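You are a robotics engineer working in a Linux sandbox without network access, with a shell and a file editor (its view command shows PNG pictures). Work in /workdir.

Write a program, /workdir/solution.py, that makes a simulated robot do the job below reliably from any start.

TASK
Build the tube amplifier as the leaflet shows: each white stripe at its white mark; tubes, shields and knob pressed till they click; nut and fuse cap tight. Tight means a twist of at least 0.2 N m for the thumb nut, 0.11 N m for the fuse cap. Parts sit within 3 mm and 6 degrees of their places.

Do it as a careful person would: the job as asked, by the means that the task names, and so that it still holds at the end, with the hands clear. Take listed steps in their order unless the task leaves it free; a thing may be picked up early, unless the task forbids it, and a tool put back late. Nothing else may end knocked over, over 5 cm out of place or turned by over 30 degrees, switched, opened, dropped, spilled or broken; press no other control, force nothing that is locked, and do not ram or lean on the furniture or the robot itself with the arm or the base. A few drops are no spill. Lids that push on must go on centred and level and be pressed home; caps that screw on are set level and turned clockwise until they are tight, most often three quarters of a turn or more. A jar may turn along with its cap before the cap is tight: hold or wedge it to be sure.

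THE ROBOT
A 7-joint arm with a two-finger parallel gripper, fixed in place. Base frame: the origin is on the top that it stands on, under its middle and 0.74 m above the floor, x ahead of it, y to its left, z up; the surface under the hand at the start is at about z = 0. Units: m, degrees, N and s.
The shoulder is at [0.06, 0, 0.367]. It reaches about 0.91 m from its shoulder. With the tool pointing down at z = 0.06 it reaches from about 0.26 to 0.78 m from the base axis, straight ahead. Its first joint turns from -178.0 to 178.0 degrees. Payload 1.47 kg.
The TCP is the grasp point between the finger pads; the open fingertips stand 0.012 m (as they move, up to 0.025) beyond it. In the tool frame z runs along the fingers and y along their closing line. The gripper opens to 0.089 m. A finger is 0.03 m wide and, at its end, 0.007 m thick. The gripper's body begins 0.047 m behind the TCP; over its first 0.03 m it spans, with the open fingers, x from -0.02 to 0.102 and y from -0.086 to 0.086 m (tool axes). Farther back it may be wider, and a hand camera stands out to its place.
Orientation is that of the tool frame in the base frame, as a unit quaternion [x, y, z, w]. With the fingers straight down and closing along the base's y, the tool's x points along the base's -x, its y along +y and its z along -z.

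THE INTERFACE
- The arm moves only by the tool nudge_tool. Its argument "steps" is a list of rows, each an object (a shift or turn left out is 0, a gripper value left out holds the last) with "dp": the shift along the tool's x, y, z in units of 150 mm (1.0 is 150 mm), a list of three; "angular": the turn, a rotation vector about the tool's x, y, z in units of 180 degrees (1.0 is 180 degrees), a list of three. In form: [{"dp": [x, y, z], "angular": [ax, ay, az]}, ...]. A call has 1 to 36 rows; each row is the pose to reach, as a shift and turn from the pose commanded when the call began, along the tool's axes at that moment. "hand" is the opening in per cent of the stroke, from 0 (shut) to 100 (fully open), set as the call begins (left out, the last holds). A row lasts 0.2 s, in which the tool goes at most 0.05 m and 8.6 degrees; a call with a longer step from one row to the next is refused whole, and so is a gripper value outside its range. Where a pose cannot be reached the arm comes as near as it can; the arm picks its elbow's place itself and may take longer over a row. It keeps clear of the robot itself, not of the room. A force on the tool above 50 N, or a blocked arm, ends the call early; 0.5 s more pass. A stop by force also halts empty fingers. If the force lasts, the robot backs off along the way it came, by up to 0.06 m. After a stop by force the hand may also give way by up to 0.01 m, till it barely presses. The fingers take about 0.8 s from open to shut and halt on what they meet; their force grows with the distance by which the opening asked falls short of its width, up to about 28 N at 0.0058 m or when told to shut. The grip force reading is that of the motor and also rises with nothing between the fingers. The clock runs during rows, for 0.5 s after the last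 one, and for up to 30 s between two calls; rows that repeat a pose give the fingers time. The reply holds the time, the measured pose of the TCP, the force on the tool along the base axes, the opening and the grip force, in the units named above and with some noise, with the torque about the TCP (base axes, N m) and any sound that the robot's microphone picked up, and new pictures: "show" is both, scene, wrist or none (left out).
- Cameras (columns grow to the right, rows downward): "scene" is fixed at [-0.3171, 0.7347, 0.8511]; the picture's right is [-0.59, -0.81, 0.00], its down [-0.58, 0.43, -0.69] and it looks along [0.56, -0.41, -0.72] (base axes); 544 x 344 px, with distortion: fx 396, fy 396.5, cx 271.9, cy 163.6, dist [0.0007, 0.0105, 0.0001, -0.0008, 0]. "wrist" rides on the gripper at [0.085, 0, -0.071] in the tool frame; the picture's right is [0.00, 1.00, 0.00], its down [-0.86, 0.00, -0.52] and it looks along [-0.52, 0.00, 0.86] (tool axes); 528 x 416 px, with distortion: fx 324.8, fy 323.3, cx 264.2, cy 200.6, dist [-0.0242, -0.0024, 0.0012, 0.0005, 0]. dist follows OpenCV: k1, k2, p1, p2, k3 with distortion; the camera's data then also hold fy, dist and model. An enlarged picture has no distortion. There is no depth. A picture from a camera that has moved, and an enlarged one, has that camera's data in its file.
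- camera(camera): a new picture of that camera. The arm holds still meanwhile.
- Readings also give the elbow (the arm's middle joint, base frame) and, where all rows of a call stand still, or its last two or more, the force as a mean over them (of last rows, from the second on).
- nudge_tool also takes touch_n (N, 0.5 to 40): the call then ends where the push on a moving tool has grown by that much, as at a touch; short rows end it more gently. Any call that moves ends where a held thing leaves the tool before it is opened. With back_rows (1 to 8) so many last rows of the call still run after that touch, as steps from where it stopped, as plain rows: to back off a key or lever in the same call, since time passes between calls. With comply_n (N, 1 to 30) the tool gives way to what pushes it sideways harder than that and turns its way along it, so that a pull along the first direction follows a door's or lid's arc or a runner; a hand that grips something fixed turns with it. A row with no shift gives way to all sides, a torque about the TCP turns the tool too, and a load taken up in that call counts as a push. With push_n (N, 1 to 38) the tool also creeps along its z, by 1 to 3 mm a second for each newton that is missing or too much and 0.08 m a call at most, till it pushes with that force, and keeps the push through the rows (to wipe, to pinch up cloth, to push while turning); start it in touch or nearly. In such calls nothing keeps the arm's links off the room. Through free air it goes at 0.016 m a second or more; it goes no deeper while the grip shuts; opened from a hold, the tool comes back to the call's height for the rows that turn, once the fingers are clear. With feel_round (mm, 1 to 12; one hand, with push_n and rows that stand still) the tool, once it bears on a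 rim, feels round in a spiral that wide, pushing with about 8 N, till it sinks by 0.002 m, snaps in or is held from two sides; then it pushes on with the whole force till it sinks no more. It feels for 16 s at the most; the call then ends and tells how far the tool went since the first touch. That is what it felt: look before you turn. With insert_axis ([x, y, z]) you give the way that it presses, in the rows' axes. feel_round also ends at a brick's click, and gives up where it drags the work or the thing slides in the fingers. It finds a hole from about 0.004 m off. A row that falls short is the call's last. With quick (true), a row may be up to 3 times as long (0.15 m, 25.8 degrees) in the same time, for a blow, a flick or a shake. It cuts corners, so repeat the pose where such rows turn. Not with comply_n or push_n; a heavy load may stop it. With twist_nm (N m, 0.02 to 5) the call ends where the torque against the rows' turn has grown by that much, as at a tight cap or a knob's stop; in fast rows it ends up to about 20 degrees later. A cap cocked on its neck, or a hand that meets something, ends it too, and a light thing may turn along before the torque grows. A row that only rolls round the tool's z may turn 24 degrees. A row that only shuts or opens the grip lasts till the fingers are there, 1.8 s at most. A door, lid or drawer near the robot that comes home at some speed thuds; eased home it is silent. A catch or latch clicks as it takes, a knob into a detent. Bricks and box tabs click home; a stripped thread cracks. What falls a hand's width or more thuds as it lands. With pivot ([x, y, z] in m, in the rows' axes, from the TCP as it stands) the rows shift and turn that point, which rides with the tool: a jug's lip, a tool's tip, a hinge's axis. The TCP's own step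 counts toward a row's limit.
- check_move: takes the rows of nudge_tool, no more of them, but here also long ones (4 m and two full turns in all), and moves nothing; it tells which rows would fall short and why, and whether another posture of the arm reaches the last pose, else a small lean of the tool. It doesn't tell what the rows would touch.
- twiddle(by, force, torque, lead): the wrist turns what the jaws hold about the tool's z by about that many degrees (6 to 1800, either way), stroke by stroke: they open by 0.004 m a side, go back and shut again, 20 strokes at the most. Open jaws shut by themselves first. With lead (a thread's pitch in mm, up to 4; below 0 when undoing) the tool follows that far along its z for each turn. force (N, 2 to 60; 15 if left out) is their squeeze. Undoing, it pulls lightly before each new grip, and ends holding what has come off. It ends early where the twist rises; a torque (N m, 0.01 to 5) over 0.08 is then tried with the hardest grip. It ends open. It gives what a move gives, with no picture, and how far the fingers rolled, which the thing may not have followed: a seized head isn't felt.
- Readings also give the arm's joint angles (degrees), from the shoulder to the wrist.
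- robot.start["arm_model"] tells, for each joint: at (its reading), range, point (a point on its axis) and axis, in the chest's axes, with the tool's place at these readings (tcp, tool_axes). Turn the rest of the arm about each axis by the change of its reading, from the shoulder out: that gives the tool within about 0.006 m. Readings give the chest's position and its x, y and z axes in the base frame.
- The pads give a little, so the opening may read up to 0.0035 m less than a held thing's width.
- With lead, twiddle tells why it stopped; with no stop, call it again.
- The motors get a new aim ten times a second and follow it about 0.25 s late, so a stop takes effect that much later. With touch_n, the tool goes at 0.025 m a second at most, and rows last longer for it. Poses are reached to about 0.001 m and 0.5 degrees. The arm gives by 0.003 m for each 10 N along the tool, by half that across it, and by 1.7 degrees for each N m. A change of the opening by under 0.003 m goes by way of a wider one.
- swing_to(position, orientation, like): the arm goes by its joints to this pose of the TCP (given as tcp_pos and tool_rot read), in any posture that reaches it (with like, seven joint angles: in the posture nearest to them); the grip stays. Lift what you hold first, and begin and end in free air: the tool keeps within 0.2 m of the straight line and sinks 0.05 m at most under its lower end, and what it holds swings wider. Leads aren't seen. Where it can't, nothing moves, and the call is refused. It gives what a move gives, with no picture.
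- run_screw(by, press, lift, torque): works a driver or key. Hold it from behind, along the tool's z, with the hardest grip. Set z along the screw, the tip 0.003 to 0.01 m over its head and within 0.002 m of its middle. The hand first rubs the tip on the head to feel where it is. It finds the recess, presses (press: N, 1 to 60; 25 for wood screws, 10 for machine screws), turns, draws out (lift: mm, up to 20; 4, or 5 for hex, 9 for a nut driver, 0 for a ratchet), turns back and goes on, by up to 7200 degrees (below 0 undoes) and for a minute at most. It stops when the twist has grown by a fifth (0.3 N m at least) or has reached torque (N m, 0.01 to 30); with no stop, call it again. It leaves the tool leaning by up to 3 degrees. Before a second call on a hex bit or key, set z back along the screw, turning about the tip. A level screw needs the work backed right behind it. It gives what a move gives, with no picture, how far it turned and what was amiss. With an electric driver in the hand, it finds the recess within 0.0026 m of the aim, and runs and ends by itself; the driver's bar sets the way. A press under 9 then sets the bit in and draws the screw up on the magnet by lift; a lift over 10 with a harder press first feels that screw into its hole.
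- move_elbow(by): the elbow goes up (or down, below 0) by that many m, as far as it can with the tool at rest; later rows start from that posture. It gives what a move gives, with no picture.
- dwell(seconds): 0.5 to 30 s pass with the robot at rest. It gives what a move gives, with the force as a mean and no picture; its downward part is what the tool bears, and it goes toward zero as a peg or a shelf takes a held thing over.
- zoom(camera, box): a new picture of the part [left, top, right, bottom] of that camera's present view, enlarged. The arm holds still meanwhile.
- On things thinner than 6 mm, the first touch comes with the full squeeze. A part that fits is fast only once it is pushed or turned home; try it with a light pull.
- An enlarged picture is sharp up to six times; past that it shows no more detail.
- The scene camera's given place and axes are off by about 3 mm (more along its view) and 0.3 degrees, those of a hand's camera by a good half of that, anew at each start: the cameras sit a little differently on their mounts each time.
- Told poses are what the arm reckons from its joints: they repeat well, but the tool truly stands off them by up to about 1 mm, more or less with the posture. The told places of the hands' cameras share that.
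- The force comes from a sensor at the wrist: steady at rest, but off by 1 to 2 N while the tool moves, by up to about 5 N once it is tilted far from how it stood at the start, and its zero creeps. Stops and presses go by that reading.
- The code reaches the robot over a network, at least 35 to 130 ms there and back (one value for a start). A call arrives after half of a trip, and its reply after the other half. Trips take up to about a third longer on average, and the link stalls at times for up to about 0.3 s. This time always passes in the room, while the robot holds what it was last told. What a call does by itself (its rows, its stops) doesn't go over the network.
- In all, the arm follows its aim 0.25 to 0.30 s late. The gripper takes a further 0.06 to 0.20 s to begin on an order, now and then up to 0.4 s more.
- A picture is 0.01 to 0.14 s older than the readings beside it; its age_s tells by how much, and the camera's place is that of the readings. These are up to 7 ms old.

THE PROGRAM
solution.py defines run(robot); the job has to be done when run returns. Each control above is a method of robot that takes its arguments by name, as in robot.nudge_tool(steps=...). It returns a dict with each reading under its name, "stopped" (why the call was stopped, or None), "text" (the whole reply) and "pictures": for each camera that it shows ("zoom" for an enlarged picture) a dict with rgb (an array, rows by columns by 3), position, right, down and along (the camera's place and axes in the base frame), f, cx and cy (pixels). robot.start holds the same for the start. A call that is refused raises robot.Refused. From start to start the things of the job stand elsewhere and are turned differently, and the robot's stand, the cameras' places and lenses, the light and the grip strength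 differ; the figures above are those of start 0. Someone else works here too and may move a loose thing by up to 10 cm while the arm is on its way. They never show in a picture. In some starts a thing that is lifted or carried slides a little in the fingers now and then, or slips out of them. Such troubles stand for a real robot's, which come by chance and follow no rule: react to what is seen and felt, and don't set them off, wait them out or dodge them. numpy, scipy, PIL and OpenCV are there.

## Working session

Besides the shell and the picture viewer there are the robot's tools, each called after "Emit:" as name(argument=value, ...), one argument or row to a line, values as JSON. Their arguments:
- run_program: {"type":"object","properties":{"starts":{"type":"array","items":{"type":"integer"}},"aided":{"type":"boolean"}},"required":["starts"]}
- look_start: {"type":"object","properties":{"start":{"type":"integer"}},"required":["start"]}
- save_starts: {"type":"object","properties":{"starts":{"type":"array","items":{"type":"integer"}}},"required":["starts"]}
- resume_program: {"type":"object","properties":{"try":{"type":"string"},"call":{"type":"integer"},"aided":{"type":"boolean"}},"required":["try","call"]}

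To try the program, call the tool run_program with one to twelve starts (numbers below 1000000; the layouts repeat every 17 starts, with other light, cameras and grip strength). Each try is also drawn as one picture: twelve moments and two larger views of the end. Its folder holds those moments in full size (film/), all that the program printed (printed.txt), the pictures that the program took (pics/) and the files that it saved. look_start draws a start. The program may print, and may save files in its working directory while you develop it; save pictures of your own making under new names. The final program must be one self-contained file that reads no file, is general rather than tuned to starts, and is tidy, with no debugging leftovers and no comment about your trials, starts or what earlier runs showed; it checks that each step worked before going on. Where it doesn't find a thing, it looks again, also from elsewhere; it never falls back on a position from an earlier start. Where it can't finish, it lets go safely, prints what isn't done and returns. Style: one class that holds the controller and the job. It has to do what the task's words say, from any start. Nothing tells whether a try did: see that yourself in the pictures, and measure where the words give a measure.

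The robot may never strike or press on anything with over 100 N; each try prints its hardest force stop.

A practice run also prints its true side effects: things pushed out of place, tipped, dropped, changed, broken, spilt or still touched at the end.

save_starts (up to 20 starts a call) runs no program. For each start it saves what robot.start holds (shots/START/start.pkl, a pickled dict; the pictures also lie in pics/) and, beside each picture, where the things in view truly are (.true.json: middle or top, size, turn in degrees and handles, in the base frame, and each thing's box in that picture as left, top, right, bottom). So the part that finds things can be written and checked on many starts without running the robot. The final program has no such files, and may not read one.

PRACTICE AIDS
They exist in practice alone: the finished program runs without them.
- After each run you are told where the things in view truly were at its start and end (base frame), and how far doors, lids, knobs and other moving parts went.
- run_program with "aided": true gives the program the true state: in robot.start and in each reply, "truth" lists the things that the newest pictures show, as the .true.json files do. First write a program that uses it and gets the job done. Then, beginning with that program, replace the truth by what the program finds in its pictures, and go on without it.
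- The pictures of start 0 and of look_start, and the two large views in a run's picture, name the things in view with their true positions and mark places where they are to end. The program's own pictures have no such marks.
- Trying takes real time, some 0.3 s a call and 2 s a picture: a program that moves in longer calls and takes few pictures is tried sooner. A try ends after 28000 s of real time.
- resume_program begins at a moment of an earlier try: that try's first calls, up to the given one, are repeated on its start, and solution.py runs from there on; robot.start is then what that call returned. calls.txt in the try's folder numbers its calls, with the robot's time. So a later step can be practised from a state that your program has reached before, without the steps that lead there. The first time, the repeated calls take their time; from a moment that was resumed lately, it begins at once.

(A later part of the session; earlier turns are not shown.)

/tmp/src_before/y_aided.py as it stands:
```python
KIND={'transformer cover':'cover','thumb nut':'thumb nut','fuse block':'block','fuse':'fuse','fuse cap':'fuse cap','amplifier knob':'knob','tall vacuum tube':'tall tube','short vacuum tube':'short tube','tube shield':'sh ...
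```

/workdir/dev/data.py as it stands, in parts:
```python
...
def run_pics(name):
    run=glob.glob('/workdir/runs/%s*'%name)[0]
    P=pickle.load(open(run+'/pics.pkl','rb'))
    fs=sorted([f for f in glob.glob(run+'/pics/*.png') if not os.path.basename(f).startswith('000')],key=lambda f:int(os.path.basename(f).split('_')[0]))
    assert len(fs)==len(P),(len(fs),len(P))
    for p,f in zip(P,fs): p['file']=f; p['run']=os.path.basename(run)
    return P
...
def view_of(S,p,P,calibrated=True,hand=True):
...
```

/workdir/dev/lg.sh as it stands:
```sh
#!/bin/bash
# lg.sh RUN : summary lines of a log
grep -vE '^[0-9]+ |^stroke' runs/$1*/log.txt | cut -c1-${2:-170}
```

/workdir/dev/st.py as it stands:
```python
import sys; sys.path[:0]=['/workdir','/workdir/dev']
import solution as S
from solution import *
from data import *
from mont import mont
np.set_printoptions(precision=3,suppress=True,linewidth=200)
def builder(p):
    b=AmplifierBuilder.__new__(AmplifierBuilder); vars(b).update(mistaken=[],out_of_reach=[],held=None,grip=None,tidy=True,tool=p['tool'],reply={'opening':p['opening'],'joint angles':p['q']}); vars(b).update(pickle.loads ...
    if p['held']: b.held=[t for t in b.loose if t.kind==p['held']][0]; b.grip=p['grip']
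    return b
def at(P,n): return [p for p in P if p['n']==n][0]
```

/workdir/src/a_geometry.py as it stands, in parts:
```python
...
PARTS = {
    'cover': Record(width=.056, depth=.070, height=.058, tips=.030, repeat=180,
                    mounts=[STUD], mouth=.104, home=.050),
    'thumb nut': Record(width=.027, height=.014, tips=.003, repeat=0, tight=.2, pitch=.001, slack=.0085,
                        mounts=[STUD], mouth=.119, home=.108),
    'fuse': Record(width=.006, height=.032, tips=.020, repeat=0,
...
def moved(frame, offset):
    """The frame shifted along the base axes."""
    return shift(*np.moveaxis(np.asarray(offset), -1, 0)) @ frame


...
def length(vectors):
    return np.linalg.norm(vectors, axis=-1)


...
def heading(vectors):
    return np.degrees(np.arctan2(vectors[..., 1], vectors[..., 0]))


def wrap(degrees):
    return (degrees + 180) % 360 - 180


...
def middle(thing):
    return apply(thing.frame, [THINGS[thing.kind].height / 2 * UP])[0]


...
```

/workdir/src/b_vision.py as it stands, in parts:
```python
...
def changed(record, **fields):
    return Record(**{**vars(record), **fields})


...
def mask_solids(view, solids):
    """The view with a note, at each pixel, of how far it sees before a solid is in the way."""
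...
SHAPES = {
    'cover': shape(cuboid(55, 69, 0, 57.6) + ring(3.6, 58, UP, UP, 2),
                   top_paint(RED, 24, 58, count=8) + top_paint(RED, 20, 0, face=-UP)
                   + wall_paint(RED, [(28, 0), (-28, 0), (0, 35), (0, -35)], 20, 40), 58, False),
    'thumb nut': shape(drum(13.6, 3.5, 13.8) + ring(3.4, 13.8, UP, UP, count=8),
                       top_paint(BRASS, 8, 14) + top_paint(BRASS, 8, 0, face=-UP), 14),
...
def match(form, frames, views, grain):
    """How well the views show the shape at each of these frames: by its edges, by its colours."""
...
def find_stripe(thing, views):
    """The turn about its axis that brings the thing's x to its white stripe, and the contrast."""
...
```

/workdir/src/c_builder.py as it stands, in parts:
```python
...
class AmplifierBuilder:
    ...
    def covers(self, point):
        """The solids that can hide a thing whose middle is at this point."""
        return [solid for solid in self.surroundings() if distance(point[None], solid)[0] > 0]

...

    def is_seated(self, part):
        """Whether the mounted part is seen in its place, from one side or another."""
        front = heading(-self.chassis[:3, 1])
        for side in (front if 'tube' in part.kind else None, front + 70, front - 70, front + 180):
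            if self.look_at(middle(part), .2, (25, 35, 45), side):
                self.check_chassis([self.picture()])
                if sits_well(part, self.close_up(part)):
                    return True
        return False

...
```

```bash
cd /workdir; for s in 136 137 138 139 140 141 142 143; do echo "== $s"; grep -E "^height" runs/031_start$s/log.txt | awk '{printf "%s; ", substr($0,8)}' | sed 's/  */ /g' | cut -c1-1200; echo; done
```

```text
== 136
cover -1.0 False [-0.2 0.3]; thumb nut 10.5 False [-0.6 -0.5]; thumb nut 5.1 False [2. 0.3]; fuse -1.3 False [-0.1 0.9]; fuse cap 6.1 False [-0. 0.]; knob 0.1 True [-0.7 0.2]; tall tube 0.9 True [0.9 0.1]; tall tube 1.0 False [ 0.2 -0.1]; tall tube 0.9 True [-0.4 -0.6]; short tube -0.6 True [-0.1 0.4]; short tube 10.4 False [-0. -0.1]; short tube -1.1 True [-0.1 -0.5]; shield 0.8 True [-0.5 -0.2]; shield 0.2 True [0.1 0.5]; 

== 137
cover -0.5 False [ 0.2 -0.1]; thumb nut 6.4 False [ 0.6 -0.1]; fuse -1.5 False [-0.1 0.2]; fuse cap 6.6 False [-0.5 0.5]; knob 0.5 True [-1.1 1.1]; tall tube 0.0 False [-0.1 -0.4]; tall tube 0.8 True [ 0.1 -0.1]; tall tube 0.4 False [0.2 0.4]; tall tube 14.7 True [-0.5 -0.4]; tall tube 12.3 True [ 1.3 -0.6]; tall tube 11.9 True [-0.1 -2.3]; tall tube 11.1 True [-0.1 -5. ]; tall tube 11.0 True [ 0.8 -0.8]; tall tube 10.3 True [ 2. -1.9]; tall tube 10.1 True [ 2. -1.5]; tall tube 9.9 True [ 1.2 -1.3]; tall tube 19.6 False [-0. 0.8]; tall tube 9.0 False [ 3. -1.3]; tall tube 8.5 False [0.2 1.3]; tall tube 8.4 False [-0.5 4. ]; tall tube 9.0 False [ 0.1 -0.4]; tall tube -1.5 False [ 2.1 -1.4]; tall tube 0.1 True [-0.6 -0.5]; short tube -0.2 True [-0.5 0.2]; short tube 0.1 True [-0.6 0.9]; shield 0.5 True [-0.1 0.6]; shield 13.6 False [0.2 0.5]; shield 0.2 True [1.6 0.4]; 

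== 138
cover -0.2 False [ 0.2 -0.2]; thumb nut 9.0 False [-0. 0.6]; thumb nut 5.7 False [0.6 0.1]; fuse -1.6 False [0.1 0.7]; fuse cap 6.3 False [0.4 0.6]; knob 0.4 True [-0.7 0.8]; tall tube 0.9 False [0.4 0.1]; tall tube 0.8 True [-0.7 0.5]; tall tube 1.3 False [-0.5 -0.2]; tall tube 0.8 True [-0.4 -0.5]; short tube -0.5 True [-0.3 0.1]; short tube -0.4 True [ 0.3 -0.3]; shield 0.5 True [ 0.4 -0.1]; shield 32.2 False [-0.6 -0.7]; shield 0.1 True [0.6 0.5]; 

== 139
cover 0.2 False [0.6 0.2]; thumb nut 10.3 False [-0.2 -0.2]; thumb nut 6.1 False [ 0.2 -0.1]; fuse -1.5 False [-0.1 0.8]; fuse cap 5.6 False [ 0.1 -0.4]; knob 0.9 True [0.1 0.7]; tall tube 1.0 True [-0.9 -0.2]; tall tube 0.4 False [ 0.1 -0.5]; tall tube 1.2 True [-1.1 0.2]; short tube -0.4 True [ 0.7 -0.8]; short tube -0.1 True [0.2 0.1]; shield 2.1 False [0.2 1.2]; shield 0.6 True [-0.1 1.1]; shield 0.7 True [0.2 0.9]; 

== 140
cover 50.6 False [ 0.3 -0. ]; cover -0.0 False [ 1.3 -0.6]; thumb nut 11.3 False [-0.1 0.9]; thumb nut 5.8 False [ 0.7 -1.8]; fuse 16.8 False [-0.1 -0.2]; fuse -1.9 False [-1.3 -0.1]; fuse cap 7.1 False [-0. 0.9]; knob 10.8 False [0.5 0.6]; knob -0.2 True [-0.1 -1.5]; tall tube 1.7 True [-0.6 0.3]; tall tube 1.0 True [-0.1 -0.9]; short tube -1.1 True [ 0.4 -1.1]; short tube 0.1 True [ 0.6 -1.1]; shield -0.1 True [0.4 1. ]; shield 13.9 False [ 0.6 -1.2]; shield 0.3 True [1.3 0. ]; 

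== 141
cover -0.4 False [-0.3 0.5]; thumb nut 8.8 False [0.4 0.2]; thumb nut 3.8 False [ 0.3 -0.5]; 

== 142
cover 24.9 False [0.2 0.5]; cover -1.8 False [0.2 0.7]; thumb nut 8.9 False [ 0.4 -0. ]; thumb nut 5.5 False [ 0.9 -0.1]; fuse 16.3 False [0.2 0.6]; fuse -2.1 False [-1.1 -0. ]; fuse cap 5.7 False [0.1 0.3]; knob 0.6 True [-0.2 1.3]; tall tube 0.5 True [ 0. -0.2]; tall tube 10.6 False [-0.2 0.5]; tall tube 7.7 False [ 0.2 -0. ]; tall tube 1.8 False [5.5 0.8]; 

== 143
cover 0.3 False [0.3 0.2]; 
```

```bash
cd /workdir; cat > dev/t8.py <<'E'
from st import *
E=[]
for r in sorted(glob.glob('/workdir/runs/03[01]*')):
    P=run_pics(os.path.basename(r))
    for p in P:
        if not p['who'].endswith('is_seated') or not p['truth'] or 'dist' in p['pic']: continue
        b=builder(p); part=b.fitted[-1]
        if not hasattr(PARTS[part.kind],'mark'): continue
        v=mask_solids(view_of(S,p,P),b.covers(middle(part))); c=[t for t in p['truth'] if KIND.get(t['name'])==part.kind]; ch=[t for t in p['truth'] if 'chassis' in t['name']]
        if not c: print('unseen'); continue
        t=min(c,key=lambda t:length(np.array(t['centre'])-middle(part)))
        offsets = np.array(list(itertools.product(np.linspace(-1, 1, 7), repeat=3))) * [.0015, .0015, .003]
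        frames = moved(part.frame, offsets); edges,_=match(SHAPES[part.kind],frames,[v],.0006); best=frames[np.argmax(edges-15*length(offsets))]
        yaw,con=find_stripe(changed(part,frame=best),[v]); y0,_=find_stripe(part,[v])
        az=wrap(heading(v.frame[:3,3]-middle(part))-heading(part.frame[:3,0])); true=wrap(t['yaw']-heading(b.chassis[:3,0]))
        print(r[-3:],p['n'],part.kind,'az %.0f'%az,'edges %.2f'%edges.max(),'con %.2f'%con,'yaw %.1f (%.1f)'%(yaw,y0),'true %.1f'%true,'err %.1f'%(yaw-true),((best-part.frame)[:3,3]*1000).round(1), [round(wrap(x['yaw']-heading(b.chassis[:3,0])),1) for x in ch])
E
python3 dev/t8.py
```

```text
136 322 knob az 42 edges 0.45 con 1.33 yaw 0.6 (3.6) true 0.9 err -0.4 [-0.5  0.5  0. ] [np.float64(-0.1)]
136 354 tall tube az -3 edges 0.39 con 0.71 yaw 0.7 (0.7) true 1.0 err -0.3 [0. 0. 0.] [np.float64(-0.0)]
136 424 tall tube az -3 edges 0.37 con 1.31 yaw -1.6 (0.3) true -0.9 err -0.7 [-1.  -0.5  0. ] [np.float64(0.1)]
136 456 short tube az -3 edges 0.28 con 0.88 yaw 1.7 (1.8) true 2.1 err -0.4 [-0.5  0.   0. ] [np.float64(0.1)]
136 492 short tube az -4 edges 0.27 con 1.04 yaw 0.2 (0.2) true -0.0 err 0.2 [0. 0. 0.] [np.float64(-0.0)]
137 313 knob az 34 edges 0.50 con 1.35 yaw 12.0 (16.0) true 11.3 err 0.8 [0.5 0.5 0. ] [np.float64(0.3)]
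137 318 knob az -56 edges 0.28 con 0.00 yaw 0.0 (-170.4) true 11.3 err -11.3 [1.5 0.5 0. ] [np.float64(0.3)]
137 323 knob az 94 edges 0.46 con 0.02 yaw 175.3 (171.0) true 11.3 err 164.0 [0.5 0.5 0. ] [np.float64(0.3)]
137 392 tall tube az 4 edges 0.34 con 1.35 yaw -1.3 (-1.3) true -0.7 err -0.6 [-0.5  0.5  0. ] [np.float64(0.3)]
137 614 tall tube az 4 edges 0.33 con 1.38 yaw -2.2 (-2.3) true -2.5 err 0.3 [-0.5  0.5  0. ] [np.float64(0.5)]
137 646 short tube az 3 edges 0.34 con 1.15 yaw 1.9 (1.9) true 1.7 err 0.2 [0. 0. 0.] [np.float64(0.7)]
137 678 short tube az 4 edges 0.36 con 1.44 yaw -6.9 (-3.0) true -7.3 err 0.4 [-1.  -0.5  0. ] [np.float64(0.7)]
137 682 short tube az 94 edges 0.32 con 0.00 yaw 0.0 (144.0) true -7.3 err 7.3 [-0.5 -1.5  0. ] [np.float64(0.7)]
138 351 knob az -15 edges 0.57 con 1.11 yaw -0.4 (3.6) true 0.2 err -0.6 [1. 0. 1.] [np.float64(0.2)]
138 421 tall tube az -30 edges 0.39 con 0.44 yaw -0.5 (-0.5) true 1.4 err -2.0 [0. 0. 0.] [np.float64(0.4)]
138 482 tall tube az -15 edges 0.38 con 0.72 yaw -0.1 (-0.1) true 0.3 err -0.4 [-0.5  0.5  1. ] [np.float64(0.3)]
138 522 short tube az -89 edges 0.28 con 0.00 yaw 0.0 (-42.0) true 0.3 err -0.3 [-0.5  0.  -2. ] [np.float64(0.3)]
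138 559 short tube az -15 edges 0.27 con 1.19 yaw 1.0 (2.5) true 0.3 err 0.7 [-1.   0.5  1. ] [np.float64(0.3)]
139 339 knob az -13 edges 0.49 con 1.31 yaw -1.0 (2.4) true -0.6 err -0.4 [0.5 0.  1. ] [np.float64(-0.6)]
139 372 tall tube az -13 edges 0.38 con 0.68 yaw 0.6 (1.2) true 0.8 err -0.2 [-0.5  0.5  0. ] [np.float64(-0.2)]
139 442 tall tube az 2 edges 0.34 con 1.26 yaw 0.1 (1.4) true 1.8 err -1.7 [-0.5  0.   0. ] [np.float64(-0.2)]
139 477 short tube az -13 edges 0.24 con 0.88 yaw -0.6 (1.2) true 1.0 err -1.6 [-0.5  0.   0. ] [np.float64(-0.0)]
139 511 short tube az 1 edges 0.33 con 1.06 yaw -0.5 (2.1) true -0.5 err -0.1 [-0.5 -0.5  1. ] [np.float64(-0.5)]
140 460 knob az -3 edges 0.40 con 1.08 yaw -1.7 (-1.6) true -1.7 err -0.1 [0. 0. 1.] [np.float64(-0.7)]
140 502 tall tube az -18 edges 0.34 con 0.44 yaw 6.3 (5.0) true 6.9 err -0.6 [-0.5  0.5  0. ] [np.float64(-0.1)]
140 533 tall tube az -2 edges 0.38 con 0.75 yaw 0.0 (0.0) true -0.2 err 0.2 [0. 0. 0.] [np.float64(-0.2)]
140 567 short tube az -2 edges 0.31 con 1.04 yaw 2.1 (4.0) true 2.8 err -0.6 [-0.5 -0.5  0. ] [np.float64(-0.2)]
140 619 short tube az -2 edges 0.33 con 0.90 yaw -0.3 (1.5) true -1.4 err 1.1 [ 0.5 -0.5  1. ] [np.float64(-0.4)]
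142 358 knob az -0 edges 0.48 con 1.14 yaw 0.5 (5.2) true 0.7 err -0.2 [0.5 0.5 0. ] [np.float64(-0.3)]
142 391 tall tube az -0 edges 0.34 con 1.33 yaw -1.7 (-1.6) true -1.3 err -0.4 [-0.5  0.5  0. ] [np.float64(-0.3)]
```

```bash
cd /workdir; cat dev/mock.py; cat dev/mall.sh; cat dev/sub.py; bash dev/lg.sh 031_start143 | tail -22 | cut -c1-150
```

```text
import sys,io,contextlib,time,copy,glob,re; sys.path[:0]=['/workdir','/workdir/dev']
import solution as S
from solution import *
from cam import start
from data import *
class Mock:
    class Refused(Exception): pass
    def __init__(s,k):
        s.start=start(k); s.T=shift(*s.start['tcp_pos']); s.T[:3,:3]=Rotation.from_quat(s.start['tool_rot']).as_matrix(); s.o=.089; s.t=0; s.b=None; s.turns=0
    def rep(s,stopped=None,text=''):
        return dict(tcp_pos=s.T[:3,3].tolist(),tool_rot=Rotation.from_matrix(s.T[:3,:3]).as_quat().tolist(),opening=s.o,stopped=stopped,text=text,time_s=s.t,pictures={**s.start['pictures'],'zoom':s.start['pictures']['wrist']},contact_force=[0,0,0],moment=[0,0,.5],**{'joint angles':[0]*7})
    def nudge_tool(s,steps,hand=None,**k):
        assert 0<len(steps)<=36
        if hand is not None: s.o=hand*.00089 if hand else s.b.w
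        T0=s.T; prev=np.eye(4); Pv=shift(*k.get('pivot',(0,0,0)))
        for r in steps:
            D=Pv@shift(*(np.array(r.get('dp',[0,0,0]))*.15))@spin(np.array(r.get('angular',[0,0,0]))*np.pi)@inverse(Pv)
            e=inverse(prev)@D; assert length(e[:3,3])<.05; prev=D; s.T=T0@D; s.t+=.2
        s.t+=.6
        if 'push_n' in k: return s.rep(text='heard: snap')
        if 'twist_nm' in k:
            s.turns+=len(steps)*8
            if s.turns>500: s.turns=0; return s.rep('twist')
        return s.rep()
    def swing_to(s,position,orientation,like):
        s.T=shift(*position); s.T[:3,:3]=Rotation.from_quat(orientation).as_matrix(); s.t+=3
        return s.rep()
    def check_move(s,steps): return s.rep(text='ok')
    def camera(s,**k): return s.rep()
    zoom=camera
def layout(k):
    run=os.path.basename(glob.glob('/workdir/runs/0[12][90]_start%d'%(68+k))[0]); return pickle.loads(pickle.load(open('/workdir/runs/'+run+'/pics.pkl','rb'))[-1]['state'])
class M(Dev):
    def survey(s):
        st=layout(s.k%17); s.chassis,s.table,s.leaflet,s.loose=st['chassis'],st['table'],st['leaflet'],st['loose']; s.rnd=np.random.default_rng(s.k)
        home=turn('z',heading(s.chassis[:3,3]-SHOULDER)); home=moved(home@shift(.36,0,.4)@turn('x',180),SHOULDER*[1,1,0]); s.swing(home,joints_for(home))
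        for k in s.missing(): s.loose.append(Record(kind=k,frame=shift(*s.free_spots(None,1)[0])))
        for t in s.loose: t.scores=[1,0]; t.fallen=False; t.floor=t.frame[2,3] if is_upright(t.frame) else 0.
        if os.environ.get('SWEEP'):
            pl=s.resting_places(); v=s.sweep(pl[pl[:,2]==0],.36); n=sum(sees(mask_solids(x,s.surroundings(*s.loose)),[middle(t) for t in s.loose]).astype(int) for x in v); print('sweep',len(v),'%.0fs'%s.robot.t,n); raise KeyError
    def grasp(s,tool,width,*a): s.w=width; return super().grasp(tool,width,*a)
    def inspect(s,part):
        if not s.look_at(middle(part),.2,(22,32)): print('NOLOOK')
        return True
    def put_down(s,t,fl):
        p=s.held; lying=not is_upright(p.frame); super().put_down(t,fl)
        if lying and (is_upright(p.frame) or not p.fallen): p.frame=p.frame@turn('z',s.rnd.uniform(0,360))
    def check_place(s,p): return True
    def check_grip(s): pass
    def check_chassis(s,v): return 0
    def is_seated(s,p):
        if not s.look_at(middle(p),.2,(25,35,45),heading(-s.chassis[:3,1]) if 'tube' in p.kind else None): print('NOSEAT')
        return True
    def resists_a_pull(s): return True
    def search(s,c): print('SEARCH')
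S.settle=lambda t,v: changed(t,scores=[0,0])
if __name__=='__main__':
  for k in map(int,sys.argv[1:]):
    r=Mock(k%17); b=M(r); b.k=k; r.b=b; t=time.time(); f=io.StringIO()
    try:
        with contextlib.redirect_stdout(f): b.build()
    except KeyError: pass
    L=[l for l in f.getvalue().split('\n') if not l.startswith(('[','height','stroke','stock','rack','twist','tight'))]
    txt=' '.join((l.split('[')[0] if l[:3]=='===' else l).replace('===== ','| ') for l in L)
    txt=txt.replace('thumb ','').replace(' tube','').replace('fuse cap','cap'); txt=re.sub(r'drag cost (\d+\.\d)\d*',r'drag \1',txt); txt=re.sub(r'slide costs \[.*?\]','',txt)
    print(k,'%.0fs cpu, %.0f robot'%(time.time()-t,r.t),txt[:600],flush=True)
cd /workdir; export OMP_NUM_THREADS=1 OPENBLAS_NUM_THREADS=1; timeout 500 python3 dev/mock.py 0 1 2 3 4 5 6 7 8 > /tmp/m1 2>&1 & timeout 500 python3 dev/mock.py 9 10 11 12 13 14 15 16 > /tmp/m2 2>&1; wait; cat /tmp/m1 /tmp/m2 | sed 's/  */ /g; s/plan //g'
A,B,C='/workdir/src/a_geometry.py','/workdir/src/b_vision.py','/workdir/src/c_builder.py'
def sub(path, old, new):
    s=open(path).read(); assert s.count(old)==1,(old[:70],s.count(old)); open(path,'w').write(s.replace(old,new))
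def block(path, start, end, new):
    s=open(path).read(); assert s.count(start)==1,(start,s.count(start)); i=s.index(start); j=s.index(end,i+1) if end else len(s); open(path,'w').write(s[:i]+new+s[j:])
stock 4 0.75 thumb nut 1.02 [ 216. -348.    7.] missing []
stock 3 0.75 missing ['thumb nut']
stock 8 0.7 missing ['thumb nut']
stock 14 0.58 thumb nut 0.67 [ 219. -345.   14.] missing []
stock 3 0.75 missing ['thumb nut']
stock 11 0.7 thumb nut 0.78 [ 220. -344.   14.] missing []
stock 4 0.75 missing ['thumb nut']
stock 11 0.7 missing ['thumb nut']
stock 14 0.58 thumb nut 0.60 [ 221. -347.   14.] missing []
stock 4 0.75 missing ['thumb nut']
stock 9 0.7 missing ['thumb nut']
stock 14 0.58 thumb nut 0.61 [ 221. -341.   14.] missing []
stock 3 0.75 missing ['thumb nut']
stock 8 0.7 missing ['thumb nut']
stock 14 0.58 missing ['thumb nut']
stock 4 0.75 missing ['thumb nut']
stock 12 0.7 missing ['thumb nut']
stock 14 0.58 thumb nut 0.74 [ 218. -345.   14.] fuse 0.69 [ 267. -170.   16.] missing []
stock 4 0.75 missing ['thumb nut']
stock 11 0.7 missing ['thumb nut']
stock 14 0.58 thumb nut 0.62 [ 489. -123.   14.] missing []
Not done: thumb nut, fuse, fuse cap, knob, tall tube, tall tube, short tube, short tube, shield, shield
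```

```bash
cd /workdir; n=$(grep -n "^tight" runs/031_start141/log.txt | head -1 | cut -d: -f1); sed -n "$((n-9)),$((n+22))p" runs/031_start141/log.txt | cut -c1-250; grep -h "^plan" runs/031_start141/log.txt; for s in 136 137 138 139 140 142; do grep -h "^tight" runs/031_start$s/log.txt | tr '\n' ' '; echo; done; grep -h -E "finger_force|finger force" runs/031_start141/calls.txt | head -3; head -c 600 runs/031_start141/calls.txt
```

```text
165 mount/screw/fingers 1 {'hand': 0.0} t284 p 304.8 -182.0 140.4 F -0.5 -2.1 -0.1 Mz -0.04 o27.2 q -20 -10 -26 169 -63 8 -111 
166 mount/screw/roll 33 {'comply_n': 2, 'twist_nm': 0.27} t291 p 303.3 -188.0 139.9 F 0.1 -0.3 0.2 Mz -0.01 o27.2 q -22 -8 -21 164 36 23 69 
167 mount/screw/fingers 1 {'hand': 39.33} t292 p 303.3 -187.9 141.0 F 0.3 0.2 0.0 Mz 0.01 o34.4 q -22 -8 -21 164 35 23 70 
168 mount/screw 14 {'quick': True} t295 p 304.8 -182.0 139.1 F 0.2 0.1 -0.1 Mz -0.02 o34.4 q -20 -10 -27 169 -63 8 -111 
169 mount/screw/fingers 1 {'hand': 0.0} t297 p 304.8 -182.2 139.1 F 0.2 1.0 2.1 Mz 0.01 o27.2 q -20 -10 -27 169 -63 8 -111 
170 mount/screw/roll 33 {'comply_n': 2, 'twist_nm': 0.27} t304 p 307.3 -189.9 139.3 F 0.2 0.0 0.3 Mz 0.02 o27.5 q -21 0 -22 152 16 40 23 ['stopped in row 27: the torque grew by the amount asked; the ']
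171 is_tight/is_tight/roll 1  t305 p 307.2 -189.8 139.3 F -0.2 0.3 0.7 Mz 0.21 o27.5 q -21 0 -22 152 16 40 24 
172 is_tight/is_tight/roll 1  t306 p 307.1 -189.8 139.3 F 0.0 0.3 0.4 Mz 0.21 o27.5 q -21 0 -22 152 16 40 25 
173 is_tight/is_tight/roll 1  t306 p 307.0 -189.8 139.3 F -0.1 0.5 0.9 Mz 0.2 o28.1 q -21 0 -22 152 17 40 26 
tight False [-0.04, 0.08, 0.2]
174 mount/screw/fingers 1 {'hand': 39.33} t308 p 306.9 -189.8 139.3 F 0.2 0.1 0.2 Mz 0.01 o34.7 q -21 0 -22 152 17 39 26 
175 mount/screw 11 {'quick': True} t311 p 304.6 -181.7 139.7 F 0.5 0.3 0.3 Mz -0.03 o34.7 q -20 -10 -27 169 -62 8 -112 
176 mount/screw/fingers 1 {'hand': 0.0} t312 p 304.4 -181.9 139.7 F 1.3 -1.2 -0.1 Mz 0.02 o28.1 q -20 -10 -27 169 -62 8 -112 
177 mount/screw/roll 33 {'comply_n': 2, 'twist_nm': 0.27} t314 p 306.2 -181.2 139.6 F 0.4 -0.6 0.2 Mz 0.01 o27.2 q -19 -10 -21 167 -56 17 -88 ['stopped in row 4: the torque grew by the amount asked; the c']
178 is_tight/is_tight/roll 1  t314 p 306.2 -181.0 139.6 F -0.1 0.4 0.3 Mz 0.22 o27.5 q -19 -10 -20 167 -56 17 -88 
179 is_tight/is_tight/roll 1  t315 p 306.3 -180.9 139.6 F -0.1 0.4 0.7 Mz 0.14 o27.5 q -18 -10 -20 167 -55 18 -86 
180 is_tight/is_tight/roll 1  t316 p 306.4 -180.7 139.6 F -0.2 0.5 0.5 Mz 0.2 o27.5 q -18 -10 -20 166 -54 18 -85 
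tight False [-0.01, 0.01, 0.2]
181 mount/screw/fingers 1 {'hand': 39.33} t317 p 306.5 -180.8 139.6 F 0.2 0.2 -0.2 Mz -0.02 o34.7 q -18 -10 -20 166 -54 19 -85 
182 mount/screw 2 {'quick': True} t318 p 304.5 -181.8 140.2 F 0.4 0.3 -0.1 Mz -0.02 o34.7 q -21 -10 -27 169 -64 8 -110 
183 mount/screw/fingers 1 {'hand': 0.0} t320 p 304.4 -181.8 140.0 F -0.2 1.4 1.8 Mz -0.03 o27.5 q -21 -10 -27 169 -64 8 -110 
184 mount/screw/roll 33 {'comply_n': 2, 'twist_nm': 0.27} t331 p 303.2 -188.2 140.0 F 0.5 -2.8 0.1 Mz 0.17 o27.5 q -23 -8 -20 164 33 23 72 
185 mount/screw/fingers 1 {'hand': 39.33} t332 p 303.1 -188.2 140.0 F 0.1 0.2 0.1 Mz 0.0 o34.7 q -23 -8 -20 164 33 23 72 
186 mount/screw 14 {'quick': True} t336 p 304.3 -181.0 139.9 F -0.2 0.2 -0.3 Mz 0.0 o34.7 q -20 -10 -27 169 -63 8 -111 
187 mount/screw/fingers 1 {'hand': 0.0} t337 p 304.1 -181.4 139.9 F 0.5 -1.4 -0.1 Mz 0.07 o27.5 q -20 -10 -27 169 -63 8 -111 
188 mount/let_go/fingers 1 {'hand': 44.38} t338 p 304.1 -181.4 139.9 F 0.2 0.0 0.0 Mz -0.02 o38.9 q -20 -10 -27 169 -63 8 -111 
189 mount/let_go 4  t339 p 304.2 -180.7 210.0 F 0.2 0.3 -0.3 Mz -0.03 o38.9 q -11 -35 -29 170 -43 32 -128 
190 is_seated/look_at/travel 1 {'hand': 78.65} t340 p 304.2 -180.7 209.8 F 0.2 0.0 -0.3 Mz -0.01 o70.0 q -11 -34 -29 170 -43 32 -128 
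191 look_at/travel/swing 0  t342 p 299.4 -160.4 210.2 F -0.1 -0.1 0.2 Mz -0.01 o70.0 q -32 -26 -2 162 -2 43 -137 
192 mount/is_seated camera
check_chassis 0.61 [-0.5 -0.3] -0.12
193 mount/is_seated zoom
plan   0.0/0
plan   7.8/16
tight True [0.09, -0.01, 0.29] tight True [0.05, -0.09, 0.18] 
tight True [0.05, 0.03, 0.27] tight True [0.08, 0.06, 0.16] 
tight True [-0.04, -0.01, 0.35] tight True [-0.05, -0.01, 0.18] 
tight True [0.03, 0.09, 0.28] tight True [0.01, 0.04, 0.21] 
tight True [-0.06, 0.03, 0.27] tight True [-0.06, -0.01, 0.19] 
tight True [-0.07, 0.0, 0.28] tight True [-0.04, 0.11, 0.2] 
1 0.1 s camera
2 1.9 s nudge_tool
3 5.7 s swing_to
4 5.7 s camera
5 5.8 s camera
6 8.0 s nudge_tool
7 10.9 s swing_to
8 12.7 s nudge_tool
9 12.8 s zoom
10 12.9 s camera
11 13.7 s nudge_tool
12 16.5 s swing_to
13 16.6 s zoom
14 16.7 s camera
15 17.6 s nudge_tool
16 20.4 s swing_to
17 20.4 s zoom
18 20.5 s camera
19 21.6 s nudge_tool
20 23.9 s swing_to
21 24.0 s camera
22 24.9 s nudge_tool
23 27.3 s swing_to
24 27.3 s camera
25 29.6 s nudge_tool
26 29.7 s camera
27 31.4 s nudge_tool
28 33.7 s swing_to
29 34.8 s nudge_tool
30 34.8 s camera
31 35.7 s nudge_tool
32 37.9 s swing_to
33 38.7 s nudge_t
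```

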